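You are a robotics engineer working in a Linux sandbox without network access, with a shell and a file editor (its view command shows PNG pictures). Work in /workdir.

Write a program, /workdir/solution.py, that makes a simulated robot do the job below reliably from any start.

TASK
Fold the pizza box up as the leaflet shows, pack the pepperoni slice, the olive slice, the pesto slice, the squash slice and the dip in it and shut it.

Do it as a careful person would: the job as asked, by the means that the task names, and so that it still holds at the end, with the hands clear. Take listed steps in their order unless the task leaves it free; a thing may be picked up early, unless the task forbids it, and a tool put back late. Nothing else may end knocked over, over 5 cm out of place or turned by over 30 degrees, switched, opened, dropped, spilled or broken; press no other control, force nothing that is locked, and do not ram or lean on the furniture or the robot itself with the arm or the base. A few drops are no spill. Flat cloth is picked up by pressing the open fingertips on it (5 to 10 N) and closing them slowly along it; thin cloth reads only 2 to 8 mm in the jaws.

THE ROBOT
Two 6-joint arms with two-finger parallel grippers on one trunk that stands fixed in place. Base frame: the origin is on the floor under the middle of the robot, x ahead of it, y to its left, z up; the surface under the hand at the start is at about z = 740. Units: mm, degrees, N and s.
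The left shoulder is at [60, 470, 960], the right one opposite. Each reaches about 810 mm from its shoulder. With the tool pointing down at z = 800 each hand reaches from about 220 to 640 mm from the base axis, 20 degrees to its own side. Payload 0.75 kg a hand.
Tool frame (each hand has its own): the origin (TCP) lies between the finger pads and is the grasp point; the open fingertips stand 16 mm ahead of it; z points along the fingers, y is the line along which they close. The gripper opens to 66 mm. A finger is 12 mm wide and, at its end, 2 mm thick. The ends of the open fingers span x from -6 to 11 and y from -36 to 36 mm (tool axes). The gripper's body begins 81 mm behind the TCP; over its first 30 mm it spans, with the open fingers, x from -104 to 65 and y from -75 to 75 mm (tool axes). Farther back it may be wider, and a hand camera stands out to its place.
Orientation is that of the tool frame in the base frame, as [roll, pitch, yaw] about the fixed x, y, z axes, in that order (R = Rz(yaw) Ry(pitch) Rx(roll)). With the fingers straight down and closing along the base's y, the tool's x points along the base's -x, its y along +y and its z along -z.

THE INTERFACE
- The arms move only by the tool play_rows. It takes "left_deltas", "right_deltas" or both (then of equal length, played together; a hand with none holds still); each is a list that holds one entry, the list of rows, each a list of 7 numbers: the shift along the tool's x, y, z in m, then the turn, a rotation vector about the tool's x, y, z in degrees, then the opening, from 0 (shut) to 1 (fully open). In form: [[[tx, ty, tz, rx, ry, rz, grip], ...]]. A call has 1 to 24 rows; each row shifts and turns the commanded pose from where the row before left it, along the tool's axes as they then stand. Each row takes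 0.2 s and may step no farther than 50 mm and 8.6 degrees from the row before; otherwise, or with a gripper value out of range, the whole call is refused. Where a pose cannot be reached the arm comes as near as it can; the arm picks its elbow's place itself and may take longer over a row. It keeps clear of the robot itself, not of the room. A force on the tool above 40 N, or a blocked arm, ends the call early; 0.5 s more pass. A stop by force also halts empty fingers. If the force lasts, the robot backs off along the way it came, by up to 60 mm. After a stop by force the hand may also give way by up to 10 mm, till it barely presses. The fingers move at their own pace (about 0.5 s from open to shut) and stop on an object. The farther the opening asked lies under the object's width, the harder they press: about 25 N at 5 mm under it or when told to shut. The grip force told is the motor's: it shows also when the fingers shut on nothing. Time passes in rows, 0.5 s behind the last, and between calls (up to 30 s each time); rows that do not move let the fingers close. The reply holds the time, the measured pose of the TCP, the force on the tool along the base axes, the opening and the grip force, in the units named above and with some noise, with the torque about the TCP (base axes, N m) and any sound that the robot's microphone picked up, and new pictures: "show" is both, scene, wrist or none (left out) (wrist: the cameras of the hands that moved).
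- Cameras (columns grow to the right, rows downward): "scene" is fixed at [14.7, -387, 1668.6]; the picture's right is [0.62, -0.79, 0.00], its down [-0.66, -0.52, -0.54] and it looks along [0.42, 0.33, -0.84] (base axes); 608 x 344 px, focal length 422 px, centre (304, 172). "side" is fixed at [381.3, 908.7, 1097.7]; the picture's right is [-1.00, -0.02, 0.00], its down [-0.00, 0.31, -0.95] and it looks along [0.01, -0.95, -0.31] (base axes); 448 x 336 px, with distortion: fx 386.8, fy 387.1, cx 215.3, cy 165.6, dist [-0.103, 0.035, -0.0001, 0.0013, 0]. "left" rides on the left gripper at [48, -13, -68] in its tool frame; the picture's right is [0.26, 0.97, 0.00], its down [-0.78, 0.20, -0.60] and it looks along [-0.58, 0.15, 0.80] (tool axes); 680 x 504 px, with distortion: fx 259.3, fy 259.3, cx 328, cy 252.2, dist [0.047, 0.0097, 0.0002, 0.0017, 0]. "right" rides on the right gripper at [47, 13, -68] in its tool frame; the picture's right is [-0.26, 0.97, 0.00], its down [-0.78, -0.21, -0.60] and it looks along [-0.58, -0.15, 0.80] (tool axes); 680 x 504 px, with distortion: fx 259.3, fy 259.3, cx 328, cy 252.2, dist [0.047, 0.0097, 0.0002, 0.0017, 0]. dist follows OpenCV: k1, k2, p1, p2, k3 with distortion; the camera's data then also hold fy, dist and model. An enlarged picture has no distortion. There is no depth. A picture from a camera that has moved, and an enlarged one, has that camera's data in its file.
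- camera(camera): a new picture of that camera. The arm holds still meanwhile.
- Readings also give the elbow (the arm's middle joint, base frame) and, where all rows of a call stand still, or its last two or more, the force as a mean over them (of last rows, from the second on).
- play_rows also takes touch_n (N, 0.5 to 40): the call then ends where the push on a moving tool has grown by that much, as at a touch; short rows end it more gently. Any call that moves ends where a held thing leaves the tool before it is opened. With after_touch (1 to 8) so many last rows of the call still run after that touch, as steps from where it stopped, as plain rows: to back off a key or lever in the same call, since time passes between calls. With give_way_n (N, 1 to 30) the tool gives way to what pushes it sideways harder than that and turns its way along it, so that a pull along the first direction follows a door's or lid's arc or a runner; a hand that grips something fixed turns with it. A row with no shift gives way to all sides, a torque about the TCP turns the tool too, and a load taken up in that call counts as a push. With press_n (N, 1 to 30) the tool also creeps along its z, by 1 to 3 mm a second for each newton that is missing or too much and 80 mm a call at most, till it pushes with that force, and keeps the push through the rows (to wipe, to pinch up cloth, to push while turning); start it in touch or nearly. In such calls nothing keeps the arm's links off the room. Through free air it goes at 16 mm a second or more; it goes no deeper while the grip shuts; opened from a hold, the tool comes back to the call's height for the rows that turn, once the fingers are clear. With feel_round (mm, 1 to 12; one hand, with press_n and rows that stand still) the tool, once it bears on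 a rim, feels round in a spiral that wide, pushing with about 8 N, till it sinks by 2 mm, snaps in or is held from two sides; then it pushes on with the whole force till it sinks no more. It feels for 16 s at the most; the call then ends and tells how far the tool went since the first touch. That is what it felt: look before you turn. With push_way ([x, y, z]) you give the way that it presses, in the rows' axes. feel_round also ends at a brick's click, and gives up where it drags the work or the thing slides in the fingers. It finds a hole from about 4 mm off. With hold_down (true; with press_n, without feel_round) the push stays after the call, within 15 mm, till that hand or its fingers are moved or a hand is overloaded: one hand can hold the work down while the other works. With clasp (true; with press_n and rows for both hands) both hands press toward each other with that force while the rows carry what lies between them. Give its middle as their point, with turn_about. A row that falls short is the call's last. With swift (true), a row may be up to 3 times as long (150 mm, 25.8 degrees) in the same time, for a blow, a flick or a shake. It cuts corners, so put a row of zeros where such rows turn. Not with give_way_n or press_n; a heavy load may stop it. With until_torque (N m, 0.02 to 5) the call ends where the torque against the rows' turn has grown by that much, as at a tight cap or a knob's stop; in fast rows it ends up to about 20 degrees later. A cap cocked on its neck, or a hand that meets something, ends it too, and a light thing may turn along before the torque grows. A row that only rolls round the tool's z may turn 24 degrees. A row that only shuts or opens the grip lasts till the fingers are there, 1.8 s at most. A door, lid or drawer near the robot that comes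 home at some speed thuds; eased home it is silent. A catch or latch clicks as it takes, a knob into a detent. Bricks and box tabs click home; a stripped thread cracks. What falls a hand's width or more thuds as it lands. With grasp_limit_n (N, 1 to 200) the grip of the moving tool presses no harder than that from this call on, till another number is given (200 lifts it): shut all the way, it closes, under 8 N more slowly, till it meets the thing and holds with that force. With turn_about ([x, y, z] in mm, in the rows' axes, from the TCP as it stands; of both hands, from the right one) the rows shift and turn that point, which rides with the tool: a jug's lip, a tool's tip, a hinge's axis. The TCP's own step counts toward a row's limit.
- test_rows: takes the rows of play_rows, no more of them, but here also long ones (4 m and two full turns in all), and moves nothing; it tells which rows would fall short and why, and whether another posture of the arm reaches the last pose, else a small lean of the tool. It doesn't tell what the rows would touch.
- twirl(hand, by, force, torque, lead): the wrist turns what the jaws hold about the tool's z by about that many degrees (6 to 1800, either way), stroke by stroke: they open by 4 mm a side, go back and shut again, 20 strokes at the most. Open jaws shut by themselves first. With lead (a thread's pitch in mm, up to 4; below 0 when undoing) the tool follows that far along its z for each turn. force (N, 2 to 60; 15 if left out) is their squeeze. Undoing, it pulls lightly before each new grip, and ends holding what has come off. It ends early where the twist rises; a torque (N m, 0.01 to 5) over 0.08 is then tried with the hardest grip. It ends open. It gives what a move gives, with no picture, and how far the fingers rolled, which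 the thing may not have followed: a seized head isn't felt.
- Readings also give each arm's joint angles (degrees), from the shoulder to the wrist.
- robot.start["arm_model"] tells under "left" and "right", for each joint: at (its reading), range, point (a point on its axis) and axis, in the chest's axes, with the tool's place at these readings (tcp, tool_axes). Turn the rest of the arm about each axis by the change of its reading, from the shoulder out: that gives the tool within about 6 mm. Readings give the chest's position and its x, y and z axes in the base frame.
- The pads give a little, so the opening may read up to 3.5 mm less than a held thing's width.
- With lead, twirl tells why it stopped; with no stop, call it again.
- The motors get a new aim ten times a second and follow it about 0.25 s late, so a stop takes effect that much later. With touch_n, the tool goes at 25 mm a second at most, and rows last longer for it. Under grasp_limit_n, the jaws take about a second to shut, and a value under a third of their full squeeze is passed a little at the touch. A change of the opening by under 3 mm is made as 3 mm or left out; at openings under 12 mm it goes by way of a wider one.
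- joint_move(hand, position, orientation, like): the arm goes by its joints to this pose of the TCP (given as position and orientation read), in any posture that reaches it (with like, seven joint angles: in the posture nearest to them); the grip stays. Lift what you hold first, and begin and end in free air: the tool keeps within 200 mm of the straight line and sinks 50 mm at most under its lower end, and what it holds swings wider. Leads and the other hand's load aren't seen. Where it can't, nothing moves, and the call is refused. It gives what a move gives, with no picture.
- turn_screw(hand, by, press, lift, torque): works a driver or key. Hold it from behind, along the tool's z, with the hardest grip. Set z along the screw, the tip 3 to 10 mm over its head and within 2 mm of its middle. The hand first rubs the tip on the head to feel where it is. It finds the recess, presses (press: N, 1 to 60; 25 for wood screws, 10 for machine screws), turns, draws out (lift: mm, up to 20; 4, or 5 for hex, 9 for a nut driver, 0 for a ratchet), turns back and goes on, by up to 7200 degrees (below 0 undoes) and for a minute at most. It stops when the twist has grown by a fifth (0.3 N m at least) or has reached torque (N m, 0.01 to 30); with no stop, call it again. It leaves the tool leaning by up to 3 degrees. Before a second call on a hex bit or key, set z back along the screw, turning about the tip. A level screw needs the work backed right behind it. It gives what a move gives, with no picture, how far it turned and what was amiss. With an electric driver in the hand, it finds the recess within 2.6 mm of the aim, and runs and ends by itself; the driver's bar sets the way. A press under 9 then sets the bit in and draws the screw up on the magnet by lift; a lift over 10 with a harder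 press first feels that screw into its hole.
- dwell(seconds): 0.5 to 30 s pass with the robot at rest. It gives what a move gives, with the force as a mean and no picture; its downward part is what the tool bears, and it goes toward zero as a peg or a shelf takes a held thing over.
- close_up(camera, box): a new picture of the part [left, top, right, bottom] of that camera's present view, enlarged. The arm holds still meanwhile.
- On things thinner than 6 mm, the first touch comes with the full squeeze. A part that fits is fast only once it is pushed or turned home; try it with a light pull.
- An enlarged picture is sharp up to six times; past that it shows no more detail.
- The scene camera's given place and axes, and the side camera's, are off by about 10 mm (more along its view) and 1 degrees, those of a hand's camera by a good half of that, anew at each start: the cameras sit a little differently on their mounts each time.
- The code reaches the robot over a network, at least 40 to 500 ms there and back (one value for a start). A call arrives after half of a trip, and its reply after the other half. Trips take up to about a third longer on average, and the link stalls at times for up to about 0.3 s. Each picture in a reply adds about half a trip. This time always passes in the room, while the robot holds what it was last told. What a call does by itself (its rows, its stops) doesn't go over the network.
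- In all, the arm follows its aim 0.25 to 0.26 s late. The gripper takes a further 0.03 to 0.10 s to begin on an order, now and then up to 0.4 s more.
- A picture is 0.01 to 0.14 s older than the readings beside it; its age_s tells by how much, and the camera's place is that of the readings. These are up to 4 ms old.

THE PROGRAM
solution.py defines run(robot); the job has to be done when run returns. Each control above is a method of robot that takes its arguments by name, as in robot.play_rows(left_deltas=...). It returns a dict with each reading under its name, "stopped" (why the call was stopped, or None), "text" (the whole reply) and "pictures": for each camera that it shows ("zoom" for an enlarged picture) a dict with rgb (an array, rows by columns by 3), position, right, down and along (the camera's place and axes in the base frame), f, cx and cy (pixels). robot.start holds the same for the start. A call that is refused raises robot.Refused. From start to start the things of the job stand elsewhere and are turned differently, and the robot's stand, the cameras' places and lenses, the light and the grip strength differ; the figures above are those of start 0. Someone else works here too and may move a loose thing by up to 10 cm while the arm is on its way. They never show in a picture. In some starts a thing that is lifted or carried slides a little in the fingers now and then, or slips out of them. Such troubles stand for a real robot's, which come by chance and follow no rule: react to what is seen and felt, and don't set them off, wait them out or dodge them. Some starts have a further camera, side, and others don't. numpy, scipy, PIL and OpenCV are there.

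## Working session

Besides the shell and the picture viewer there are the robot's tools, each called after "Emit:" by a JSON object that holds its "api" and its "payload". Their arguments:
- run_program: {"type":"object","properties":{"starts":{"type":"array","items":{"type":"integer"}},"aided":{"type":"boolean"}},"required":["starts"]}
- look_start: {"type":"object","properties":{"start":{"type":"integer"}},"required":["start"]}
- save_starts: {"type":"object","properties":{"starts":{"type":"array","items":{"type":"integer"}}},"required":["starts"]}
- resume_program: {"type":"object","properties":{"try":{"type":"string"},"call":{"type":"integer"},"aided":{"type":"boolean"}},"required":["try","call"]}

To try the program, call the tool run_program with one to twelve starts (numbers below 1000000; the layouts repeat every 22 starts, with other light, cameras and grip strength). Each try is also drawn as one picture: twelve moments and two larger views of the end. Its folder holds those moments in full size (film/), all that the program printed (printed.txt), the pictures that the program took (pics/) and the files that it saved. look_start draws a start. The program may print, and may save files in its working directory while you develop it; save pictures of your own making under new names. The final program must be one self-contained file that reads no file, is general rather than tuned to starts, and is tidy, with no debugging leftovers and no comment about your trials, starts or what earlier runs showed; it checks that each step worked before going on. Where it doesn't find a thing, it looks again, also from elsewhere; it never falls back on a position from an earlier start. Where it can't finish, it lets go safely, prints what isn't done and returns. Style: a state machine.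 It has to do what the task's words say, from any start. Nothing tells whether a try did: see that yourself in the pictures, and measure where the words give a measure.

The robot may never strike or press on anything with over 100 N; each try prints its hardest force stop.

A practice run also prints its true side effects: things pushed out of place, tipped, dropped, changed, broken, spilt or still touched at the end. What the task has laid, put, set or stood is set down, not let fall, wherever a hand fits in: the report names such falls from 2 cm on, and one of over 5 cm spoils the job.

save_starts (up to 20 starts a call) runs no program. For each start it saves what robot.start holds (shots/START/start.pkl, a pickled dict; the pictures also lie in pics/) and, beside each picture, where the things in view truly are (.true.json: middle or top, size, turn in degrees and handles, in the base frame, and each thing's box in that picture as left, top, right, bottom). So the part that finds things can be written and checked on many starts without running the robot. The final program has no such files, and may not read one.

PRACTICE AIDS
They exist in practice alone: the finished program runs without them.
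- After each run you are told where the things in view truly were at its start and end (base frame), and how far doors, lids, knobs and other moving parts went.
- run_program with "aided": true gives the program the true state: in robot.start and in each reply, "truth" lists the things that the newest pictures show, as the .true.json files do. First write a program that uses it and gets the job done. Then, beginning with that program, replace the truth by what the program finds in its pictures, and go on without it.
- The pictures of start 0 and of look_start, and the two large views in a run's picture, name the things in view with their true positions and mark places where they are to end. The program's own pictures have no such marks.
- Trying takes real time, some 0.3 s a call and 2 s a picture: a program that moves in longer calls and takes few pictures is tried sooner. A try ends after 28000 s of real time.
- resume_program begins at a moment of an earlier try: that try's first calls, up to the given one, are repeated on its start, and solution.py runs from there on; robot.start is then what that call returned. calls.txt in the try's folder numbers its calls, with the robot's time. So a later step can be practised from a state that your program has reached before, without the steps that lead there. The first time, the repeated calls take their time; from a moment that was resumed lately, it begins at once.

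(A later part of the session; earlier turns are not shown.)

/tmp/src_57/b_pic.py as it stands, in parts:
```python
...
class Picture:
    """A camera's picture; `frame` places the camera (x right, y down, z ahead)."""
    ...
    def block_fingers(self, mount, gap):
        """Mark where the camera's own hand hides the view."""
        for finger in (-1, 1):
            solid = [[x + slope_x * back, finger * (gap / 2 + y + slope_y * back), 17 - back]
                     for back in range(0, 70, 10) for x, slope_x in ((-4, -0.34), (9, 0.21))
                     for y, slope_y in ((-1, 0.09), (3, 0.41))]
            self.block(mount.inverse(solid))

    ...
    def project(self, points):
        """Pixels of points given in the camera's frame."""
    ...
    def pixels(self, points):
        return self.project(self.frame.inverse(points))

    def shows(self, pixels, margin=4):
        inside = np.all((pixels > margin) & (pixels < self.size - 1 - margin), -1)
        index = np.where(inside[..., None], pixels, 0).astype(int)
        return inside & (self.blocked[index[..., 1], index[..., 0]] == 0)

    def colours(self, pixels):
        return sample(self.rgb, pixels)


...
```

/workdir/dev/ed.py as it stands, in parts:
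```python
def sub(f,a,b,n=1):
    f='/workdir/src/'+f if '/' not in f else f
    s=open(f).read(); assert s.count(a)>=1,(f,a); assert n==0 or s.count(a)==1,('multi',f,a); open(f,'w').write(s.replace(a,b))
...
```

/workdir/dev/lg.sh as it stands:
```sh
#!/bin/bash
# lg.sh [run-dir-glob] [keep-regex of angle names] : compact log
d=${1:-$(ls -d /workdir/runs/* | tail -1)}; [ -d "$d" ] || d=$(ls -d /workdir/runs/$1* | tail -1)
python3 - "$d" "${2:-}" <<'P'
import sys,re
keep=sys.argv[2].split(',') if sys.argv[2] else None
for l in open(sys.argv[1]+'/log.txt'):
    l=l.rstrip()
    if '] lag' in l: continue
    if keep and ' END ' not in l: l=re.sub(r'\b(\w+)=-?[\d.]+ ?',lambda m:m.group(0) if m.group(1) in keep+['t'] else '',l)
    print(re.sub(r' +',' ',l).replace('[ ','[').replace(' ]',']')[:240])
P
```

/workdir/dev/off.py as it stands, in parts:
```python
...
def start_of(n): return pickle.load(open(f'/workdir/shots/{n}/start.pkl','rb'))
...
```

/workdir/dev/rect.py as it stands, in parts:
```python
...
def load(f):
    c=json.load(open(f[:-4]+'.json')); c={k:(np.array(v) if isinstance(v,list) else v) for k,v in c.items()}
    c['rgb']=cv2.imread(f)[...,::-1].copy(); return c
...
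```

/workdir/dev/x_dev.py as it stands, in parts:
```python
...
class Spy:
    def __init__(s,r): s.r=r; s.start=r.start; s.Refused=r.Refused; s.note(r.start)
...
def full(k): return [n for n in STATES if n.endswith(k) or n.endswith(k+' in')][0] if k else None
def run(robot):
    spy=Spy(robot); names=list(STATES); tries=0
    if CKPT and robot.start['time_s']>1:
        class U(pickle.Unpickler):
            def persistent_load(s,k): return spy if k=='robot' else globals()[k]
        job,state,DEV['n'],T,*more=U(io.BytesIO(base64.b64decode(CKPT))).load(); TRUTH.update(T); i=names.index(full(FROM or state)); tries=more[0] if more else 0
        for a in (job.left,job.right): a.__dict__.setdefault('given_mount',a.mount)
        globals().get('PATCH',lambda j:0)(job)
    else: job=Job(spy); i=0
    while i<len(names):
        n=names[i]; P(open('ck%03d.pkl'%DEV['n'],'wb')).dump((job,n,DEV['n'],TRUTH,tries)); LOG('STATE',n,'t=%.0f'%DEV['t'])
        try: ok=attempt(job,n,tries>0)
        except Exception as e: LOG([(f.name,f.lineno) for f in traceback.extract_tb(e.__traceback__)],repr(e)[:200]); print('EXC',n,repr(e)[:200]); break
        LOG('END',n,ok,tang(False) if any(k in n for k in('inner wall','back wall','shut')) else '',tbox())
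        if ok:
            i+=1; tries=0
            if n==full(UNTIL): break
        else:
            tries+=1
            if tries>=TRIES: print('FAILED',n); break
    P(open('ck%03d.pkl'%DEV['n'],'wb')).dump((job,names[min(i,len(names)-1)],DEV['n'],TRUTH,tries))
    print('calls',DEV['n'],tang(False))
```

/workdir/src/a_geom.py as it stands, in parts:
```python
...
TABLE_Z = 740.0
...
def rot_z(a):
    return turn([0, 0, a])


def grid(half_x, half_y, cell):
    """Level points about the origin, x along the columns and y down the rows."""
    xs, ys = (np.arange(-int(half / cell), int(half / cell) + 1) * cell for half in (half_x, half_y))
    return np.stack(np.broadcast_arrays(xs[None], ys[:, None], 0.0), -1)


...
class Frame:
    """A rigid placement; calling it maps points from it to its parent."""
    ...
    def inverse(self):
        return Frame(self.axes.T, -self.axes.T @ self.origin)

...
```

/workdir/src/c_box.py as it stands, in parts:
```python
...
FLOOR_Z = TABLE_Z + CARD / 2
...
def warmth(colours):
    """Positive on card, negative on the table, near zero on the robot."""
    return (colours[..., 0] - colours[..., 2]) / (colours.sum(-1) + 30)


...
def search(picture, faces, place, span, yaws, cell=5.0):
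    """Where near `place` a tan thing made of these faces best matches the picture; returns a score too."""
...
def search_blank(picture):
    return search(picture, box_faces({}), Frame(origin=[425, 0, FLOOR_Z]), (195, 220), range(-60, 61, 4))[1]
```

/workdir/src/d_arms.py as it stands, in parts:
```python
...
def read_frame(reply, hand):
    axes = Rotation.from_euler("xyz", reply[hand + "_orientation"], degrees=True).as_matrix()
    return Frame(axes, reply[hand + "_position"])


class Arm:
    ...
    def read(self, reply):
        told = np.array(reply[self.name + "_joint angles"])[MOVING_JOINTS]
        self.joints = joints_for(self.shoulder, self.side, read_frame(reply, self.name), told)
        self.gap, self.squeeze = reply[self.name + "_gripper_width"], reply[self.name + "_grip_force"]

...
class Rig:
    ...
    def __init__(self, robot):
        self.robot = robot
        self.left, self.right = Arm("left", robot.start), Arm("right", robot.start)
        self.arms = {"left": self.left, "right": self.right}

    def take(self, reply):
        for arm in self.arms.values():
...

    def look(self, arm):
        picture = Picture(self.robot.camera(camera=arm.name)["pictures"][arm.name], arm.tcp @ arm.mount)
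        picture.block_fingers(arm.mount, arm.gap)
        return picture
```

```bash
cd /workdir; cat src/c_box.py | sed -n 55,192p; sed -n 1,117p src/b_pic.py
```

```text
def panel_frames(angles):
    frames = {"floor": Frame()}
    for name, panel in PANELS.items():
        if panel.parent:
            axes, pivot = turn(np.array([*panel.axis, 0.0]) * angles.get(name, 0.0)), np.array([*panel.pivot, 0.0])
            frames[name] = frames[panel.parent] @ Frame(axes, pivot - axes @ pivot)
    return frames


def rim_points(angles, face=0.0, along=0.0):
    """All rim points in the box frame, moved toward the inner face and along the rim by these lengths."""
    frames = panel_frames(angles)
    face = np.broadcast_to(face, len(RIM_PANEL))
    return np.vstack([frames[name](points + along * ways + face[RIM_PANEL == name, None] * UP)
                      for name, (points, ways) in RIMS.items()])


def warmth(colours):
    """Positive on card, negative on the table, near zero on the robot."""
    return (colours[..., 0] - colours[..., 2]) / (colours.sum(-1) + 30)


def card_mask(picture, view, angles):
    """Where the box covers the picture; `view` maps the box frame to the camera's."""
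    mask = np.zeros(picture.size[::-1], np.uint8)
    for face in (-CARD / 2, CARD / 2):
        points = view(rim_points(angles, face))
        pixels = np.round(picture.project(points) * 8).astype(np.int32)
        for name in PANELS:
            chosen = (RIM_PANEL == name) & (points[:, 2] > 15)
            if chosen.sum() > 2:
                cv2.fillPoly(mask, [pixels[chosen]], 1, shift=3)
    return mask


def silhouette(picture, view, angles):
    """The rim points that lie on the box's outline in this view, their face and their outward normal."""
    middle = view(rim_points(angles))
    pixels = picture.project(middle)
    along = picture.project(view(rim_points(angles, along=0.5))) - pixels
    normal = along[:, ::-1] * [1, -1] / (np.linalg.norm(along, axis=1)[:, None] + 1e-9)
    thick = picture.project(view(rim_points(angles, CARD / 2))) - pixels
    half = np.abs((thick * normal).sum(1))[:, None]
    mask = card_mask(picture, view, angles).astype(np.float32)
    covered = [sum(sample(mask, (pixels + sense * (half + d) * normal)[None])[0] for d in (2.5, 5)) > 0.3
               for sense in (1, -1)]
    normal *= np.where(covered[0], -1, 1)[:, None]
    chosen = (covered[0] != covered[1]) & picture.shows(pixels) & (middle[:, 2] > 30)
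    return chosen, np.sign((thick * normal).sum(1)) * CARD / 2, normal


def card_edges(picture, pixels, normal, reach):
    """Search along each normal for card giving way to the table; returns offsets and where one was found."""
    offsets = np.arange(-reach - 4, reach + 4.1, 0.5)
    colours = picture.colours(pixels[:, None] + offsets[:, None] * normal[:, None])
    warm, red = warmth(colours), colours[..., 0] - colours[..., 2]
    plausible = (warm[:, :-16] > 0.06) & (warm[:, 16:] < -0.015) & (colours[:, 16:, 2] > 40)
    offset, strength = strongest((red[:, 6:-10] - red[:, 10:-6]) * plausible, offsets[8:-8], reach)
    return offset, strength > 6


Sighting = namedtuple("Sighting", "place seen angles information agree expected")


def fit_box(picture, place, angles, slack, drift=(0.01, 0.01), hinges=(), reaches=(14, 8, 4, 3, 3), guess=()):
    """Fit the box's outline to a picture.

    `slack` and `drift` give the doubt (degrees, mm) in the camera's pose and in the box's place on the
    table; `hinges` maps the creases to be measured to the doubt in their angles.  `seen` in the result is
    the box's frame as this camera's hand must take it, with the hand's own small error folded in.
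    """
    hinges = dict(hinges)
    spread = [slack[0]] * 3 + [slack[1]] * 3 + [drift[0], drift[1], drift[1]] + list(hinges.values())

    def state(x):
        moved = corrected(place, [0, 0, x[6], x[7], x[8], 0])
        folded = {**angles, **{name: angles.get(name, 0.0) + d for name, d in zip(hinges, x[9:])}}
        return moved, corrected(picture.frame, x).inverse @ moved, folded

    x = np.concatenate([guess, np.zeros(len(spread) - len(guess))])
    for reach in reaches:
        _, view, folded = state(x)
        chosen, face, normal = silhouette(picture, view, folded)
        if chosen.sum() < 8:
            return None
        fixed = rim_points(angles, face)

        def outline(y):
            _, view, folded = state(y)
            return picture.project(view(rim_points(folded, face) if hinges else fixed))[chosen]

        normal = normal[chosen]
        offset, found = card_edges(picture, outline(x), normal, reach)
        edge = outline(x) + offset[:, None] * normal
        for _ in range(3):
            x, information = robust_step(lambda y: ((outline(y) - edge) * normal).sum(1)[found],
                                         x, spread, max(0.4, reach / 8))
    moved, view, folded = state(x)
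    good = found & (np.abs(((outline(x) - edge) * normal).sum(1)) < 1.2)
    return Sighting(moved, picture.frame @ view, folded, information, RIM_PANEL[chosen][good], RIM_PANEL[chosen])


def best_fit(fits):
    return max(filter(None, fits), key=lambda s: len(s.agree) - 0.3 * len(s.expected), default=None)


def box_faces(angles):
    frames = panel_frames(angles)
    return [frames[name]([(u, v, 0) for u, v in panel.outline]) for name, panel in PANELS.items()]


def search(picture, faces, place, span, yaws, cell=5.0):
    """Where near `place` a tan thing made of these faces best matches the picture; returns a score too."""
    half, eye = int(420 / cell), picture.frame.origin
    ground = grid(span[0] + half * cell, span[1] + half * cell, cell) + place.origin
    ahead = picture.frame.inverse(ground)
    pixels = picture.project(ahead)
    warm = warmth(picture.colours(pixels)) * (picture.shows(pixels) & (ahead[..., 2] > 50))
    evidence = (warm > 0.07) * np.float32(1) - (warm < -0.03) * np.float32(1.5)
    best = (-np.inf, place)
    for yaw in yaws:
        turned, shape = corrected(place, [0, 0, yaw, 0, 0, 0]), np.zeros((2 * half + 1,) * 2, np.uint8)
        for corners in map(turned, faces):
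            shadow = eye + (corners - eye) * (eye[2] - place.origin[2]) / np.maximum(eye[2] - corners[:, 2:], 30)
            cv2.fillPoly(shape, [np.round((shadow - place.origin)[:, :2] / cell + half).astype(np.int32)], 1)
        ring = cv2.dilate(shape, np.ones((int(60 / cell) + 1,) * 2, np.uint8)) - shape
        score = cv2.matchTemplate(evidence, (shape - 1.5 * ring).astype(np.float32), cv2.TM_CCORR) / shape.sum()
        row, column = np.unravel_index(np.argmax(score), score.shape)
        if score[row, column] > best[0]:
            best = score[row, column], Frame(turned.axes, ground[row + half, column + half])
    return best


def search_blank(picture):
    return search(picture, box_faces({}), Frame(origin=[425, 0, FLOOR_Z]), (195, 220), range(-60, 61, 4))[1]


# ---------------------------------------------------------------- pictures

class Picture:
    """A camera's picture; `frame` places the camera (x right, y down, z ahead)."""

    def __init__(self, data, frame=None):
        self.rgb = cv2.GaussianBlur(np.asarray(data["rgb"], np.float32), (0, 0), 0.7)
        self.size = np.array(self.rgb.shape[1::-1])
        self.focal = np.array([data["f"], data.get("fy") or data["f"]])
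        self.centre = np.array([data["cx"], data["cy"]]) - 0.5
        self.dist = np.zeros(5) if data.get("dist") is None else np.array(data["dist"], float)
        u, _, v = np.linalg.svd(np.array([data["right"], data["down"], data["along"]], float).T)
        self.frame = frame or Frame(u @ v, data["position"])
        self.blocked = np.zeros(self.rgb.shape[:2], np.uint8)

    def block_fingers(self, mount, gap):
        """Mark where the camera's own hand hides the view."""
        for finger in (-1, 1):
            solid = [[x + slope_x * back, finger * (gap / 2 + y + slope_y * back), 17 - back]
                     for back in range(0, 70, 10) for x, slope_x in ((-4, -0.34), (9, 0.21))
                     for y, slope_y in ((-1, 0.09), (3, 0.41))]
            self.block(mount.inverse(solid))

    def block(self, points):
        """Leave out what a convex solid covers; its points are given in the camera's frame."""
        pixels = np.round(self.project(points[points[:, 2] > 10])).astype(np.int32)
        if len(pixels) > 2:
            cv2.fillConvexPoly(self.blocked, cv2.convexHull(pixels), 1)

    def project(self, points):
        """Pixels of points given in the camera's frame."""
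        k1, k2, p1, p2, k3 = self.dist
        depth = np.maximum(points[..., 2], 1.0)
        x, y = np.clip(points[..., 0] / depth, -9, 9), np.clip(points[..., 1] / depth, -9, 9)
        r2 = np.minimum(x * x + y * y, 4.0)
        gain = 1 + r2 * (k1 + r2 * (k2 + r2 * k3))
        bent = [x * gain + 2 * p1 * x * y + p2 * (r2 + 2 * x * x), y * gain + p1 * (r2 + 2 * y * y) + 2 * p2 * x * y]
        return np.stack(bent, -1) * self.focal + self.centre

    def pixels(self, points):
        return self.project(self.frame.inverse(points))

    def shows(self, pixels, margin=4):
        inside = np.all((pixels > margin) & (pixels < self.size - 1 - margin), -1)
        index = np.where(inside[..., None], pixels, 0).astype(int)
        return inside & (self.blocked[index[..., 1], index[..., 0]] == 0)

    def colours(self, pixels):
        return sample(self.rgb, pixels)


def sample(image, pixels):
    pixels = pixels.astype(np.float32)
    return cv2.remap(image, pixels[..., 0], pixels[..., 1], cv2.INTER_LINEAR, borderMode=cv2.BORDER_CONSTANT)


def strongest(score, offsets, spread):
    """Per row: the sub-pixel offset of the best score, favouring small offsets, and that score."""
    k = np.clip(np.argmax(score * np.exp(-0.5 * (offsets / spread)**2), 1), 1, len(offsets) - 2)
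    a, b, c = (score[np.arange(len(k)), k + i] for i in (-1, 0, 1))
    return offsets[k] + (offsets[1] - offsets[0]) * np.clip(0.5 * (a - c) / (a - 2 * b + c - 1e-6), -1, 1), b


def robust_step(residual, x, spread, noise):
    """One Gauss-Newton step with a zero-mean prior; returns the new x and its information matrix."""
    r = residual(x)
    jacobian = np.stack([(residual(x + 0.01 * e) - r) / 0.01 for e in np.eye(len(x))], 1)
    weight = 1 / (1 + (r / (2 * noise))**2) / (3 * noise**2)
    prior = np.diag(1 / np.asarray(spread, float)**2)
    information = jacobian.T @ (jacobian * weight[:, None]) + prior
    return x - np.linalg.solve(information, jacobian.T @ (weight * r) + prior @ x), information


def fingertip_edges():
    """Points on the open fingertips' outline, and its direction there, in the TCP frame."""
    back = np.arange(2.0, 27.0, 2.0)[:, None]
    edges = (([7.37, 35.0, 16.0], [0.21, 0.41, -1.0], back, 1), ([-2.5, 33.0, 16.0], [1.0, 0.0, 0.0], back[:8] / 2, 1),
             ([-2.5, 33.0, 16.0], [-0.34, 0.09, -1.0], back, -1))
    points, ways = [], []
    for finger in (-1, 1):
        for start, way, lengths, sense in edges:
            points.append((start + lengths * way) * [1, finger, 1])
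            ways.append(np.ones_like(lengths) * way * [1, finger, 1] * sense * finger)
    return np.vstack(points), np.vstack(ways)


def fit_mount(pictures, mount):
    """Correct a hand camera's mount by its own open fingertips; returns the correction and its information."""
    points, ways = fingertip_edges()
    picture = pictures[0]
    not_finger = np.mean([np.abs(p.rgb[..., 0] - p.rgb[..., 2]) + p.rgb.mean(-1) / 2 for p in pictures], 0)

    def outline(x, where=points):
        return picture.project(corrected(mount, x).inverse(where))

    def refine(x):
        for reach in (12, 8, 5, 3, 2):
            along = outline(x, points + 0.1 * ways) - outline(x)
            normal = along[:, ::-1] * [1, -1] / np.linalg.norm(along, axis=1)[:, None]
            offsets = np.arange(-reach - 2, reach + 2.1, 0.5)
            profile = sample(not_finger, outline(x)[:, None] + offsets[:, None] * normal[:, None])
            offset, strength = strongest(profile[:, 4:] - profile[:, :-4], offsets[2:-2], reach)
            edge = outline(x) + offset[:, None] * normal
            for _ in range(3):
                x, information = robust_step(lambda y: ((outline(y) - edge) * normal).sum(1)[strength > 4],
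                                             x, [0.5] * 3 + [5] * 3, max(0.3, reach / 6))
        return strength[np.abs(offset) < 0.7].sum(), x, information

    starts = [np.array([0, 0, 0, dx, dy, 0.0]) for dx in (-8, 0, 8) for dy in (-7, 0, 7)]
    return max(map(refine, starts), key=lambda fit: fit[0])[1:]


def corrected(frame, x):
    """The frame turned about its own origin by x[:3] and shifted by x[3:], both in its parent's axes."""
    return Frame(turn(x[:3]) @ frame.axes, frame.origin + x[3:6])
```

```bash
cd /workdir; python3 - <<'E'
import cv2,numpy as np
d='runs/061_start34/pics/'
ims=[cv2.imread(d+n+'.png') for n in('004_left','009_left','000_right')]
for im in ims:
    f=im.reshape(-1,3).astype(np.float32); _,l,c=cv2.kmeans(f[::20],5,None,(3,20,1),2,cv2.KMEANS_PP_CENTERS)
    print([(tuple(x[::-1].round().astype(int).tolist()),round(float((x[2]-x[0])/(x.sum()+30)),3)) for x in c])
cv2.imwrite('/tmp/a.png',cv2.resize(np.hstack(ims),None,fx=.55,fy=.55,interpolation=cv2.INTER_AREA))
E
```

```text
[((135, 96, 65), 0.217), ((247, 224, 204), 0.06), ((48, 39, 35), 0.083), ((124, 123, 126), -0.007), ((204, 164, 131), 0.139)]
[((54, 42, 36), 0.108), ((214, 169, 131), 0.154), ((147, 106, 73), 0.208), ((253, 242, 222), 0.041), ((138, 137, 139), -0.002)]
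[((82, 66, 57), 0.105), ((225, 211, 202), 0.034), ((128, 104, 81), 0.135), ((146, 143, 141), 0.011), ((46, 37, 31), 0.108)]
```

View /tmp/a.png

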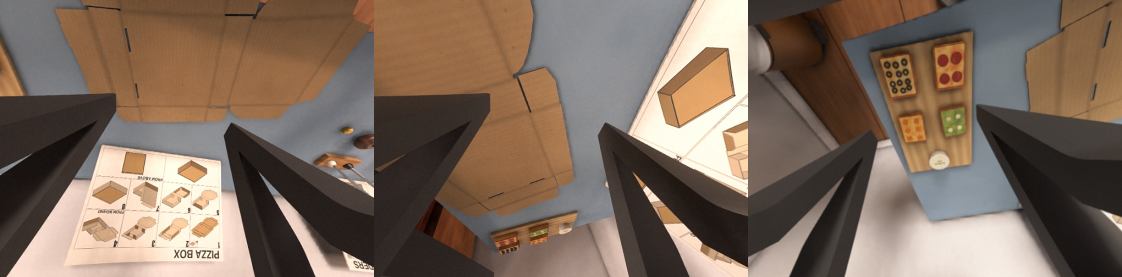

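Emit:
{"api": "save_starts", "payload": {"starts": [34,1000,1001,1002,1003,1004,1005,1006,1007,1008,1009,1010,1011,1012,1013,1014,1015,1016,1017,1018]}}

```text
shots/34: start.pkl, pics/000_scene.true.json, pics/000_right.true.json, pics/000_left.true.json, pics/000_side.true.json
shots/1000: start.pkl, pics/000_scene.true.json, pics/000_right.true.json, pics/000_left.true.json, pics/000_side.true.json
shots/1001: start.pkl, pics/000_scene.true.json, pics/000_right.true.json, pics/000_left.true.json, pics/000_side.true.json
shots/1002: start.pkl, pics/000_scene.true.json, pics/000_right.true.json, pics/000_left.true.json, pics/000_side.true.json
shots/1003: start.pkl, pics/000_scene.true.json, pics/000_right.true.json, pics/000_left.true.json, pics/000_side.true.json
shots/1004: start.pkl, pics/000_scene.true.json, pics/000_right.true.json, pics/000_left.true.json, pics/000_side.true.json
shots/1005: start.pkl, pics/000_scene.true.json, pics/000_right.true.json, pics/000_left.true.json, pics/000_side.true.json
shots/1006: start.pkl, pics/000_scene.true.json, pics/000_right.true.json, pics/000_left.true.json, pics/000_side.true.json
shots/1007: start.pkl, pics/000_scene.true.json, pics/000_right.true.json, pics/000_left.true.json, pics/000_side.true.json
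shots/1008: start.pkl, pics/000_scene.true.json, pics/000_right.true.json, pics/000_left.true.json, pics/000_side.true.json
shots/1009: start.pkl, pics/000_scene.true.json, pics/000_right.true.json, pics/000_left.true.json, pics/000_side.true.json
shots/1010: start.pkl, pics/000_scene.true.json, pics/000_right.true.json, pics/000_left.true.json, pics/000_side.true.json
shots/1011: start.pkl, pics/000_scene.true.json, pics/000_right.true.json, pics/000_left.true.json, pics/000_side.true.json
shots/1012: start.pkl, pics/000_scene.true.json, pics/000_right.true.json, pics/000_left.true.json, pics/000_side.true.json
shots/1013: start.pkl, pics/000_scene.true.json, pics/000_right.true.json, pics/000_left.true.json, pics/000_side.true.json
shots/1014: start.pkl, pics/000_scene.true.json, pics/000_right.true.json, pics/000_left.true.json, pics/000_side.true.json
shots/1015: start.pkl, pics/000_scene.true.json, pics/000_right.true.json, pics/000_left.true.json, pics/000_side.true.json
shots/1016: start.pkl, pics/000_scene.true.json, pics/000_right.true.json, pics/000_left.true.json, pics/000_side.true.json
shots/1017: start.pkl, pics/000_scene.true.json, pics/000_right.true.json, pics/000_left.true.json, pics/000_side.true.json
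shots/1018: start.pkl, pics/000_scene.true.json, pics/000_right.true.json, pics/000_left.true.json, pics/000_side.true.json
```

```bash
cd /workdir; cat dev/off.py; ls shots/1000/pics; grep -n "Picture(" src/*.py | cut -c1-170
```

```text
import pickle,sys,glob,json,time
from PIL import Image
import os
exec(''.join(open(f'/workdir/src/{n}').read() for n in sorted(os.listdir('/workdir/src')) if n.endswith('.py') and n[0]<'z'))
np.set_printoptions(precision=1,suppress=True,linewidth=200)
def rundir(n,st=None): return glob.glob(f'/workdir/runs/{int(n):03d}_*'+(f'start{st}' if st is not None else ''))[0]
def picdata(f):
    d=json.load(open(f[:-4]+'.json')); d['rgb']=np.array(Image.open(f).convert('RGB')); return d
def start_of(n): return pickle.load(open(f'/workdir/shots/{n}/start.pkl','rb'))
def overlay(p,frame,angles={},col=(0,255,0),img=None):
    img=np.ascontiguousarray(p.rgb.clip(0,255).astype(np.uint8)) if img is None else img
    pts=p.frame.inverse(frame(rim_points(angles)))
    for (x,y),z in zip(p.project(pts),pts[:,2]):
        if z>15 and abs(x)<2000 and abs(y)<2000: cv2.circle(img,(int(round(x)),int(round(y))),1,col,-1)
    return img
def sheet(ims,cols,w,fn='/tmp/m.png'):
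    ims=[cv2.resize(im,(w,int(im.shape[0]*w/im.shape[1])),interpolation=cv2.INTER_AREA) for im in ims]
    h=max(i.shape[0] for i in ims); rows=(len(ims)+cols-1)//cols; W=np.zeros((rows*h,cols*w,3),np.uint8)
    for k,i in enumerate(ims): W[k//cols*h:k//cols*h+i.shape[0],k%cols*w:k%cols*w+w]=i
    Image.fromarray(W).save(fn)
def load_pic(d):
    p=Picture.__new__(Picture); p.__dict__.update(d); p.rgb=p.rgb.astype(np.float32); p.frame=Frame(*p.frame); return p
def food_cases(run,st=None):
    for f in sorted(glob.glob(rundir(run,st)+'/f[0-9]*.pkl')):
        name,p,pl,t=pickle.load(open(f,'rb')); yield int(os.path.basename(f)[1:4]),name,load_pic(p),Frame(*pl),t
000_left.json
000_left.png
000_left.true.json
000_right.json
000_right.png
000_right.true.json
000_scene.json
000_scene.png
000_scene.true.json
000_side.json
000_side.png
000_side.true.json
src/d_arms.py:47:        self.mount = self.given_mount = read_frame(start, name).inverse @ Picture(start["pictures"][name]).frame
src/d_arms.py:209:        picture = Picture(self.robot.camera(camera=arm.name)["pictures"][arm.name], arm.tcp @ arm.mount)
src/h_job.py:191:        survey = Survey([self.left, self.right], search_blank(Picture(rig.robot.camera(camera="scene")["pictures"]["scene"])))
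```

```bash
cd /workdir/dev; cat > wb.py <<'E'
from off import *
def stats(n,cam):
    s=start_of(n); p=Picture(s['pictures'][cam])
    if cam!='scene': p.block_fingers(read_frame(s,cam).inverse@p.frame,66)
    g=(grid(190,450,5)+[420,0,TABLE_Z]).reshape(-1,3); a=p.frame.inverse(g); px=p.project(a); ok=p.shows(px)&(a[:,2]>50)
    c=p.colours(px[None])[0][ok]; c=c[(c.mean(1)>60)&(c.max(1)<245)]
    w=np.log(c[:,0]/c[:,2]); tab=np.median(c[w<np.percentile(w,20)],0); frac=np.mean(w<np.log(tab[0]/tab[2])+.15)
    T={t['name']:t for t in [v for v in json.load(open(glob.glob(f'/workdir/shots/{n}/pics/*scene.true.json')[0])).values() if isinstance(v,list)][0]}['pizza box']
    g=Frame(rot_z(T['yaw']),[*T['centre'][:2],FLOOR_Z])(grid(100,150,5).reshape(-1,3)); px=p.pixels(g); ok=p.shows(px)
    card=np.median(p.colours(px[None])[0][ok],0) if ok.sum()>50 else np.full(3,np.nan)
    return tab,card,frac
R={}
for cam in('left','right','scene'):
    ns=sorted(int(d) for d in os.listdir('/workdir/shots')); r=[stats(n,cam) for n in ns]
    tab,card,frac=(np.array([x[k] for x in r]) for k in range(3))
    L=lambda c:np.log(c[:,[0,2]]/c[:,1:2])
    np.set_printoptions(precision=3)
    print(cam,'tab',np.median(tab,0),'card',np.nanmedian(card,0),'frac',frac.min().round(2))
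    print('  log tab sd',L(tab).std(0),'card sd',np.nanstd(L(card),0),'diff sd',np.nanstd(L(card)-L(tab),0),'diff',np.nanmean(L(card)-L(tab),0))
    w=warmth(tab); o=np.argsort(w); print('  warm tab',[(ns[i],round(float(w[i]),3)) for i in [*o[:2],*o[-5:]]],'card min',np.nanmin(warmth(card)).round(3),'bright',tab[:,1].min(),tab[:,1].max())
E
python3 wb.py
```

```text
left tab [ 93.732 107.827 124.168] card [139.72  107.393  75.991] frac 0.24
  log tab sd [0.038 0.042] card sd [0.036 0.045] diff sd [0.014 0.018] diff [ 0.374 -0.461]
  warm tab [(1002, -0.119), (1006, -0.117), (1007, -0.05), (14, -0.05), (1001, -0.049), (1010, -0.048), (34, -0.013)] card min 0.134 bright 76.89687 155.05939
right tab [108.61  124.258 140.38 ] card [130.524 104.914  77.22 ] frac 0.21
  log tab sd [0.036 0.038] card sd [0.037 0.04 ] diff sd [0.014 0.014] diff [ 0.362 -0.433]
  warm tab [(1009, -0.125), (10, -0.123), (9, -0.057), (1004, -0.057), (1015, -0.051), (1010, -0.04), (34, -0.034)] card min 0.12 bright 84.28578 165.40848
scene tab [ 94.069 109.007 124.518] card [124.274  97.884  69.854] frac 0.26
  log tab sd [0.035 0.032] card sd [0.045 0.058] diff sd [0.028 0.046] diff [ 0.376 -0.452]
  warm tab [(1008, -0.128), (10, -0.12), (1010, -0.064), (2, -0.062), (20, -0.06), (9, -0.06), (14, -0.053)] card min 0.017 bright 80.40965 143.82101
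```

```bash
cd /workdir/dev; cat > e1.py <<'E'
from ed import *
sub('b_pic.py','''    def __init__(self, data, frame=None):
        self.rgb = cv2.GaussianBlur(np.asarray(data["rgb"], np.float32), (0, 0), 0.7)
''','''    def __init__(self, data, frame=None, gains=1):
        self.rgb = cv2.GaussianBlur(np.asarray(data["rgb"], np.float32), (0, 0), 0.7) * np.float32(gains)
''')
sub('c_box.py','''def warmth(colours):
    """Positive on card, negative on the table, near zero on the robot."""
    return (colours[..., 0] - colours[..., 2]) / (colours.sum(-1) + 30)


''','')
sub('b_pic.py','''def strongest(''','''def warmth(colours):
    """Positive on card, negative on the table, near zero on the robot."""
    return (colours[..., 0] - colours[..., 2]) / (colours.sum(-1) + 30)


def white_balance(picture):
    """The gains for red, green and blue that give the table, the bluest thing in view, its proper tint."""
    ahead = picture.frame.inverse(grid(190, 450, 5) + [420, 0, TABLE_Z])
    pixels = picture.project(ahead)
    colours = picture.colours(pixels)[picture.shows(pixels) & (ahead[..., 2] > 50)]
    colours = colours[colours.mean(1) > 50]
    table = np.median(colours[warmth(colours) <= np.percentile(warmth(colours), 15)], 0)
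    return np.array([0.87, 1.0, 1.15]) * table[1] / table


def strongest(''')
sub('d_arms.py','''        self.arms = {"left": self.left, "right": self.right}
''','''        self.arms = {"left": self.left, "right": self.right}
        self.gains = {name: white_balance(Picture(robot.start["pictures"][name])) for name in ("scene", *self.arms)}
''')
sub('d_arms.py','''    def look(self, arm):
        picture = Picture(self.robot.camera(camera=arm.name)["pictures"][arm.name], arm.tcp @ arm.mount)
''','''    def picture(self, camera, frame=None):
        return Picture(self.robot.camera(camera=camera)["pictures"][camera], frame, self.gains[camera])

    def look(self, arm):
        picture = self.picture(arm.name, arm.tcp @ arm.mount)
''')
sub('h_job.py','search_blank(Picture(rig.robot.camera(camera="scene")["pictures"]["scene"]))','search_blank(rig.picture("scene"))')
sub('../dev/x_dev.py',"        globals().get('PATCH'","        job.rig.__dict__.setdefault('gains',dict(left=1,right=1,scene=1))\n        globals().get('PATCH'")
E
python3 e1.py; python3 - <<'E'
import os; os.chdir('/workdir/dev')
exec(open('off.py').read())
np.set_printoptions(precision=2)
G=np.array([[white_balance(Picture(start_of(int(n))['pictures'][c])) for c in('left','right','scene')] for n in os.listdir('/workdir/shots')]); print(G.mean(0).ravel(),G.min(0).ravel(),G.max(0).ravel())
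E
cd ..; dev/lg.sh runs/061_start33 bw,lid,lf,nbe,fbe | sed -n '/STATE raise the back/,$p' | head -22;  dev/lg.sh runs/061_start35 bw,lid,lf | sed -n '/STATE raise the back/,/END raise/p'; dev/lg.sh runs/061_start33 iw,wt | sed -n '/STATE raise the front/,/END raise/p'; grep "held thing" runs/061_start{33,25}/log.txt | grep TEXT | cut -c1-330
```

```text
[1.   1.   1.01 1.   1.   1.01 1.01 1.   0.99] [0.88 1.   0.94 0.92 1.   0.93 0.94 1.   0.93] [1.08 1.   1.14 1.08 1.   1.1  1.09 1.   1.05]
[395] STATE raise the back wall t=832
[399] see l 68 68 [398.8 -77.4] 1.0 nbe=79 fbe=83 lf=71 | T ([394.0, -76.0], 1.0, 0) lf=70.6
[402] gripped o [240.3 -1.4 20.1] i [238.8 -1.4 20.6] miss [-1.3 -1.4 -0.5] gap 1.6 14.4 F [-6. 2. 2.] | lf=71
[404] lifted o [120.1 3.6 205.8] i [118.5 3.6 204.9] miss [-3.8 3.6 -5.2] gap 1.8 12.8 F [-7. 11. -4.] | lid=35.1 lf=57.4
[407] see l 249 253 [398.5 -75.8] 1.6 nbe=79 fbe=83 lf=70 bw=6 lid=14 | T ([392.0, -76.0], 2.0, 0) nbe=79.2 fbe=83.3
[409] under o [212.2 -0.4 8.1] i [210.9 -0.4 9.4] miss [1.2 -0.4 1.3] gap 1.9 0.1 F [-6. 3. 5.] | lid=13.2 lf=68.9
[411] upright o [-17.5 2.2 205.6] i [-18.8 2.2 206.9] miss [-2.4 2.2 1.2] gap 1.9 0.1 F [-6. 7. 1.] | lid=79.5 lf=74.2
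[414] see l 249 253 [399. -75.2] 1.5 nbe=79 fbe=83 lf=63 bw=3 lid=16 | T ([392.0, -76.0], 2.0, 0) nbe=79.2 fbe=83.3
[415] END raise the back wall False nfe=89.6 fw=89.4 wt=88.5 iw=90.7 ns=89 ffe=89.6 fs=89.1 nbe=79.2 ng=89.5 lid=79.5 fg=90.2 fbe=83.3 lf=59.7 ([393.0, -76.0], 2.0, 0)
[415] STATE raise the back wall t=886
[422] see l 334 337 [399.8 -76.9] 1.8 nbe=79 fbe=83 lf=62 bw=1 lid=18 | T ([393.0, -76.0], 2.0, 0) lid=17.7 lf=59.7
[426] see l 84 88 [399.7 -76.] 1.8 nbe=79 fbe=83 lf=60 bw=2 lid=18 | T ([393.0, -76.0], 2.0, 0) fbe=83.3 lf=59.7
[428] under o [209.8 0.3 6.7] i [207.8 0.3 8.7] miss [-0.6 0.1 0.5] gap 2.9 0.1 F [-6. 2. 6.] | lid=17.7 lf=59.7
[430] upright o [-17.8 4. 201.3] i [-19.8 4. 203.3] miss [-3.1 4. -2.8] gap 2.9 0.2 F [-9. 8. 1.] | lid=83.6 lf=72.4
[433] see l 254 261 [396.5 -76.] 1.7 nbe=79 fbe=83 lf=69 bw=-1 lid=20 | T ([392.0, -76.0], 2.0, 0) nbe=79.2 fbe=83.3
[434] END raise the back wall False nfe=89.6 fw=89.4 wt=88.5 iw=90.7 ns=89.1 ffe=89.6 fs=89.1 nbe=79.2 bw=2 ng=89.5 lid=83.6 fg=90.2 fbe=83.3 lf=70.9 ([393.0, -76.0], 2.0, 0)
[434] STATE raise the back wall t=935
[441] see l 329 335 [399.2 -76.6] 1.8 nbe=79 fbe=83 lf=71 bw=-0 lid=18 | T ([393.0, -76.0], 2.0, 0) lid=16.3 lf=70.9
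[445] see l 82 87 [399.6 -76.] 1.8 nbe=79 fbe=83 lf=71 bw=1 lid=17 | T ([393.0, -76.0], 2.0, 0) fbe=83.3 lf=70.9
[447] under o [211. -1.2 7.] i [209.6 -1.2 8.3] miss [1.3 -1.3 0.4] gap 1.9 0.1 F [-7. 4. 6.] | lid=16.3 lf=70.9
[449] upright o [-16.8 3.3 203.6] i [-18.1 3.3 204.9] miss [-1.7 3.3 -0.8] gap 1.9 0.1 F [-8. 10. 0.] | lid=80.5 lf=76.4
[452] see l 244 247 [399.5 -74.7] 1.7 nbe=79 fbe=83 lf=65 bw=2 lid=16 | T ([393.0, -76.0], 2.0, 0) nbe=79.2 fbe=83.3
[332] STATE raise the back wall t=746
[336] see l 56 57 [398.4 -80.1] 1.8 lf=72 | T ([398.0, -82.0], 1.0, 0) lf=72.1 
[339] gripped o [240. -2.7 20.7] i [238.6 -2.7 21.2] miss [-1.2 -2.7 -0.] gap 1.5 14.7 F [-7. 4. 3.] | lf=72.6 
[341] lifted o [123.1 0. 209.] i [121.8 0. 208.3] miss [-0.7 0. -1.9] gap 1.5 13.9 F [-10. 12. -3.] | lid=12 lf=62.4 
[344] see l 183 219 [396.5 -80.1] 2.0 lf=73 bw=13 lid=0 | T ([397.0, -82.0], 2.0, 0) 
[346] under o [210.8 -1.2 19.7] i [208.1 -1.2 22.4] miss [0.2 -1.2 0.2] gap 3.8 0.1 F [-7. 4. 6.] | lid=-0.9 lf=72.3 
[347] upright o [-16.3 4.4 203.] i [-19. 4.4 205.6] miss [-1.9 4.4 -0.7] gap 3.8 0.2 F [-9. 8. -0.] | lid=10.6 lf=72.3 
[350] see l 194 223 [396.5 -81.6] 2.1 lf=74 bw=24 lid=1 | T ([397.0, -82.0], 2.0, 0) 
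[351] END raise the back wall True ns=89.3 nbe=89.5 nfe=89.6 fw=89.4 wt=91 iw=88.2 ng=88.8 lid=10.6 fbe=88 fg=90.7 fs=89.3 lf=72.4 ffe=89.6 ([397.0, -82.0], 2.0, 0)
[204] STATE raise the front wall t=442
[206] see r 57 57 [397.2 67.] 0.4 | T ([392.0, 70.0], 0.0, 0) 
[208] scan o [50.8 -1.4 1.1] i [-8. -0.1 1.1] miss [0.5 -0.7 -0.3] gap 58.8 9.7 F [-8. -11. 20.] | wt=1.4 iw=0.9 
[209] pinch10 o [45.9 -3.9 1.4] i [-0.6 -3.8 1.4] miss [1.3 -3.9 0.7] gap 46.5 0.0 F [9. 12. 9.] | 
[211] scan o [50.6 -1.4 1.1] i [-8.7 -0.5 1.1] miss [0. -0.9 -0.2] gap 59.4 9.2 F [-8. -10. 20.] | wt=1.4 iw=1 
[212] pinch10 o [36.5 -0.5 33.4] i [-8.3 -0.4 1.9] miss [-0.8 -0.4 -0.2] gap 54.8 8.1 F [-6. -8. 23.] | wt=13 iw=29.9 
[213] TEXT ['stopped in row 4 (right hand): the held thing left the tool; the commanded pose is now the measured one']
[213] TROUBLE [('raise_front_wall', 1415), ('pinch_up', 830), ('move', 585)] Trouble('a move was cut short: stopped in row 4 (right hand): the held thing left the tool; the commanded pose
[213] END raise the front wall False ([392.0, 70.0], 0.0, 0)
[213] STATE raise the front wall t=464
[220] see l 250 260 [398.8 69.5] 0.4 iw=10 wt=-1 | T ([392.0, 70.0], 0.0, 0) iw=9.1 
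[224] see r 51 51 [396.9 67.3] 0.3 iw=10 wt=-1 | T ([392.0, 70.0], 0.0, 0) iw=9.1 
[229] wedge o [100.6 1.4 2.] i [48.3 1.6 38.4] miss [3.5 1.5 -0.2] gap 63.8 0.9 F [-8. -8. 5.] | iw=10.1 
[230] front o [0.2 3.4 39.2] i [-61.6 3.4 55.9] miss [1.5 3.4 1.] gap 64.0 1.8 F [-9. -17. 1.] | wt=1.3 iw=11.7 
[233] see r 46 47 [397.4 67.9] 0.3 iw=13 wt=-0 | T ([392.0, 70.0], 0.0, 0) wt=1.2 iw=11.5 
[233] END raise the front wall True ([392.0, 70.0], 0.0, 0)
runs/061_start33/log.txt:[213]   TEXT ['stopped in row 4 (right hand): the held thing left the tool; the commanded pose is now the measured one']
runs/061_start25/log.txt:[411]   TEXT ['stopped in row 12 (right hand): the held thing left the tool; the commanded pose is now the measured one']
```

```bash
cd /workdir; python3 - <<'E'
import glob,re
for d in sorted(glob.glob('runs/0[56][891]_*')):
    if not d[5:8] in('058','059','061'): continue
    out=[];L=open(d+'/log.txt').read().split('\n')
    for i,l in enumerate(L):
        m=re.search(r'END fold the (\w+) (\w+) ear True',l)
        if m:
            k=m[1][0]+m[2][0]+'e'; a,b=L[i-1].split('|'); g=lambda s,k:(re.search(r'\b'+k+r'=(-?[\d.]+)',s) or [0,'?'])[1]
            e=L[i-2]; out.append('%s %s/%s(%s,gap%s,w%s)'%(k,g(a,k),g(b,k),g(e,k),re.search(r'gap (\d+)',e)[1] if 'gap' in e else '',g(b,m[1][0]+'s')[:2]))
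    if out: print(d[5:],' '.join(out))
E
dev/lg.sh runs/061_start33 nbe,ns | sed -n '/STATE fold the near back/,/END fold/p'
```

```text
058_start0 fbe 91/89.2(167.2,gap13,w77) nbe 86/89.1(166.6,gap15,w80) ffe 89/87.5(167,gap14,w75) nfe 92/89.6(167.1,gap14,w78)
058_start14 fbe 87/86.4(166.8,gap14,w76) nbe 87/89.1(167.8,gap14,w79) ffe 86/84.6(165,gap12,w78) nfe 93/92.5(167.5,gap14,w78)
058_start19 fbe 86/86.1(165.6,gap14,w77) nbe 92/91(166.9,gap15,w80) ffe 90/88.5(165.9,gap15,w76) nfe 91/90.2(168.8,gap14,w78)
058_start7 fbe 90/89.4(168.8,gap13,w77) nbe 89/90.8(166.3,gap14,w79) ffe 90/89.7(168.2,gap14,w74) nfe 94/92.7(167.6,gap15,w79)
059_start1 fbe 90/97.4(167.5,gap14,w76) nbe 88/89.8(167.7,gap15,w79) ffe 91/88(169.1,gap13,w74) nfe 90/89.5(166,gap15,w79)
059_start19 fbe 87/86.5(165.6,gap15,w76) nbe 89/89.6(168.2,gap15,w76) ffe 90/87.7(168.8,gap13,w75) nfe 91/90.5(169,gap14,w74)
059_start2 fbe 89/87(167,gap13,w76) nbe 90/90.5(168.4,gap13,w79) ffe 90/88.2(166.7,gap15,w74) nfe 92/91(166.7,gap14,w79)
059_start4 fbe 91/88.3(167.6,gap13,w76) nbe 90/91.8(168.7,gap14,w77) ffe 91/88.8(167.5,gap14,w75) nfe 92/92.1(?,gap,w76)
061_start25 fbe 87/86.2(166.4,gap14,w77) nbe 89/90.6(169.3,gap14,w76) ffe 88/86.8(163.8,gap15,w76) nfe 90/89.5(166.8,gap14,w75)
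061_start28 fbe 97/89.6(164.8,gap15,w78) nbe 88/90(166.4,gap14,w77) ffe 91/89.5(167.2,gap14,w76) nfe 90/90.1(165.8,gap15,w76)
061_start31 fbe 88/87.5(167.7,gap13,w76) nbe 91/91.4(168.8,gap13,w77) ffe 89/88.3(167.9,gap14,w74) nfe 90/90(168,gap15,w76)
061_start32 fbe 85/86.4(165.7,gap15,w76) nbe 88/89.3(168.4,gap13,w77) ffe 89/88(166.3,gap16,w74) nfe 91/90(168.1,gap14,w76)
061_start33 fbe 84/86.7(167.7,gap13,w78) nbe 84/79.2(155.9,gap14,w78) ffe 88/86.2(165.1,gap15,w77) nfe 90/90.2(168.3,gap14,w75)
061_start35 fbe 91/88(166.7,gap14,w76) nbe 90/90.7(169.1,gap14,w76) ffe 88/88.7(166.9,gap14,w76) nfe 89/90(164.2,gap15,w76)
061_start37 fbe 86/86.2(164.5,gap15,w76) nbe 90/90.8(167,gap14,w80) ffe 89/88.9(168.8,gap14,w74) nfe 92/90.8(166.6,gap15,w78)
[158] STATE fold the near back ear t=346
[160] see l 105 108 [386.4 70.4] 1.6 ns=80 nbe=-0 | T ([383.0, 72.0], 2.0, 0) ns=79.1 nbe=-1.2
[161] ear1 o [-38.2 13.4 8.7] i [-102.7 13.4 22.4] miss [2.2 0.7 0.7] gap 66.0 0.0 F [-6. 8. 4.] | ns=77.1 nbe=134.6 
[164] see l 113 117 [387.4 69.8] 1.7 ns=72 nbe=66 | T ([383.0, 72.0], 2.0, 0) ns=72.6 nbe=67
[166] ear2 o [9.7 17.9 15.6] i [-20. 18.7 15.2] miss [1.8 -13. -6.6] gap 29.7 0.9 F [-7. 20. 4.] | ns=80 nbe=106.7
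[167] ear o [3.4 37.7 20.1] i [-10.8 37.7 20.] miss [2.6 -0.3 -1.9] gap 14.2 1.6 F [-4. 5. 5.] | ns=94.1 nbe=155.9
[170] see l 108 130 [385.5 61.5] 8.2 ns=79 nbe=84 | T ([382.0, 61.0], 8.0, 0) ns=78.4 nbe=79.2
[170] END fold the near back ear True ([382.0, 61.0], 8.0, 0)
```

```bash
cd /workdir; dev/lg.sh runs/061_start25 x | sed -n '/STATE pack the pesto/,/STATE pack the squash/p' | cut -c1-200; sed -n 408,413p runs/061_start25/calls.txt; echo; dev/lg.sh runs/061_start31 x | sed -n '/STATE pack the olive/,/STATE pack the pesto/p' | grep food | head -6|cut -c1-200; dev/lg.sh runs/061_start35 x | sed -n '/STATE pack the pesto/,/STATE pack the squ/p' | grep food | head -5|cut -c1-200;  dev/lg.sh runs/061_start31 x | sed -n '/STATE make/,/STATE pack the dip/p' | cut -c1-200
```

```text
[397] STATE pack the pesto slice t=818
[399] food pesto slice 0.08 [444.2 -276.2 750.] 9 | T [445.0, -279.0, 759.0] -81.0 0
[401] food pesto slice 0.08 [445.5 -275.8 750.] 8 | T [445.0, -279.0, 759.0] -81.0 0
[406] food pesto slice 0.10 [445.5 -275.8 750.] 10 | T [445.0, -279.0, 759.0] -81.0 0
[406] close [442.2 -274.9 780.] miss [0.6 1.5 0.] gap 65.3 0.0 F [-8. -4. 4.] | 
[408] gripped [448.5 -275.5 757.9] miss [2.7 0.3 1.9] gap 46.5 2.3 F [-6. -4. 4.] | 
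[409] carried [346.5 -113.5 816.1] miss [0.2 -3. -0.3] gap 46.5 2.2 F [-7. -11. 0.] | 
[410] food pesto slice 0.72 [-4. 2. 0.] -1 | T [344.0, -117.0, 813.0] -89.0 1
[410] see r 82 92 [401.8 -79.] 1.6 | T ([399.0, -82.0], 1.0, 0) 
[411] TEXT ['stopped in row 12 (right hand): the held thing left the tool; the commanded pose is now the measured one']
[412] TROUBLE [('pack', 1521), ('set_food_down', 1124), ('move', 585)] Trouble('a move was cut short: stopped in row 12 (right hand): the held thing left the tool; the commanded pos
[412] END pack the pesto slice False ([399.0, -82.0], 1.0, 0)
[412] STATE pack the pesto slice t=845
[419] see l 321 323 [400.5 -79.7] 1.5 | T ([399.0, -82.0], 1.0, 0) 
[421] food pesto slice 1.56 [503.2 -349.8 750.] 64 | T [429.0, -44.0, 751.0] -89.0 0
[423] food pesto slice 1.51 [406.7 -38.4 742.4] 82 | T [429.0, -44.0, 751.0] -89.0 0
[425] food pesto slice 1.26 [435. -37.7 742.4] 90 | T [429.0, -44.0, 751.0] -89.0 0
[427] food pesto slice 1.57 [397.4 -346.6 750.] -24 | T [429.0, -44.0, 751.0] -89.0 0
[429] food pesto slice 1.63 [384.5 -99.7 742.4] -61 | T [429.0, -44.0, 751.0] -89.0 0
[431] food pesto slice 0.10 [428.8 -40.8 742.4] 0 | T [429.0, -44.0, 751.0] -89.0 0
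[433] food pesto slice 0.10 [429.5 -40.8 742.4] 2 | T [429.0, -44.0, 751.0] -89.0 0
[433] END pack the pesto slice True ([399.0, -82.0], 1.0, 0)
[433] STATE pack the squash slice t=885
408 835.4 s play_rows
409 838.9 s play_rows
410 839.0 s camera
411 842.9 s play_rows
412 845.4 s dwell
413 848.8 s play_rows

[429] food olive slice 0.22 [282.9 -370.6 750.] 4 | T [284.0, -373.0, 759.0] -86.0 0
[431] food olive slice 0.24 [282.1 -370. 750.] 5 | T [284.0, -373.0, 759.0] -86.0 0
[436] food olive slice 1.00 [314.8 -360.8 750.] -30 | T [282.0, -300.0, 759.0] -85.0 0
[445] food olive slice 0.37 [279.5 -298.3 750.] 6 | T [282.0, -300.0, 759.0] -85.0 0
[447] food olive slice 0.25 [280.2 -297.5 750.] 5 | T [282.0, -300.0, 759.0] -85.0 0
[452] food olive slice 0.30 [279.5 -297.6 750.] 6 | T [282.0, -300.0, 759.0] -85.0 0
[392] food pesto slice 0.14 [438.4 -282.2 750.] -7 | T [441.0, -281.0, 759.0] -98.0 0
[394] food pesto slice 0.16 [438.6 -280.2 750.] -7 | T [441.0, -281.0, 759.0] -98.0 0
[399] food pesto slice 1.68 [408.7 -294.7 750.] -18 | T [372.0, -286.0, 759.0] -97.0 0
[408] food pesto slice 0.79 [370.7 -286.7 750.] -4 | T [372.0, -286.0, 759.0] -97.0 0
[410] food pesto slice 0.10 [369.2 -287.9 750.] -7 | T [372.0, -286.0, 759.0] -97.0 0
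[503] STATE make room for the dip t=1042
[505] see r 129 146 [401.1 -82.3] 1.2 | T ([404.0, -86.0], 0.0, 0) 
[507] food pepperoni slice 0.36 [360.9 -42.3 742.4] 1 | T [364.0, -46.0, 751.0] -90.0 0
[507] food olive slice 0.43 [357.5 -116.3 742.4] 0 | T [362.0, -120.0, 751.0] -90.0 0
[507] edges [np.float64(11.803319410309498), np.float64(-10.755726057728292)]
[510] TEXT ['stopped in row 7 (right hand): the force on the tool passed its limit at 40 N (the readings are from after the stop); the commanded pose is now the measured one']
[510] TROUBLE [('make_room', 1574), ('move', 585)] Trouble('a move was cut short: stopped in row 7 (right hand): the force on the tool passed its limit at 40 N (
[510] END make room for the dip False ([404.0, -86.0], 0.0, 0)
[510] STATE make room for the dip t=1052
[517] see l 320 322 [401.3 -80.1] 0.9 | T ([404.0, -86.0], 0.0, 0) 
[519] see r 126 140 [401.6 -82.3] 1.0 | T ([404.0, -86.0], 0.0, 0) 
[521] food pepperoni slice 0.34 [361.5 -40.3 742.4] 1 | T [364.0, -43.0, 751.0] -90.0 0
[521] food olive slice 0.44 [358.2 -117. 742.4] -0 | T [362.0, -120.0, 751.0] -90.0 0
[521] edges [np.float64(13.67583907870727), np.float64(-11.922167842499714)]
[526] parted [371.1 -75.7 751.2] miss [2.4 3.9 4.7] gap 44.3 0.0 F [-3. -4. 2.] | 
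[529] food pepperoni slice 0.38 [361.7 -22.3 742.4] 3 | T [365.0, -25.0, 751.0] -88.0 0
[529] food olive slice 0.45 [358.5 -130.4 742.4] -1 | T [363.0, -134.0, 751.0] -91.0 0
[529] edges [np.float64(32.570744663178886), np.float64(-25.943363534295067)]
[531] food pesto slice 0.21 [436.2 -40.1 742.4] 1 | T [442.0, -43.0, 751.0] -90.0 0
[531] food squash slice 0.29 [439.3 -113.3 742.4] 1 | T [444.0, -117.0, 751.0] -90.0 0
[531] edges [np.float64(12.522947036121124), np.float64(-9.068009515835158)]
[535] parted [440.7 -75.5 750.5] miss [0.1 2.9 4.] gap 44.3 0.2 F [2. 2. 1.] | 
[538] food pesto slice 0.25 [438.5 -22.2 742.4] -2 | T [445.0, -26.0, 751.0] -93.0 0
[538] food squash slice 0.32 [440.8 -128.6 742.4] 4 | T [446.0, -133.0, 751.0] -86.0 0
[538] edges [np.float64(31.9135182876844), np.float64(-25.881053792999484)]
[538] END make room for the dip True ([405.0, -84.0], 0.0, 0)
[538] STATE pack the dip t=1103
```

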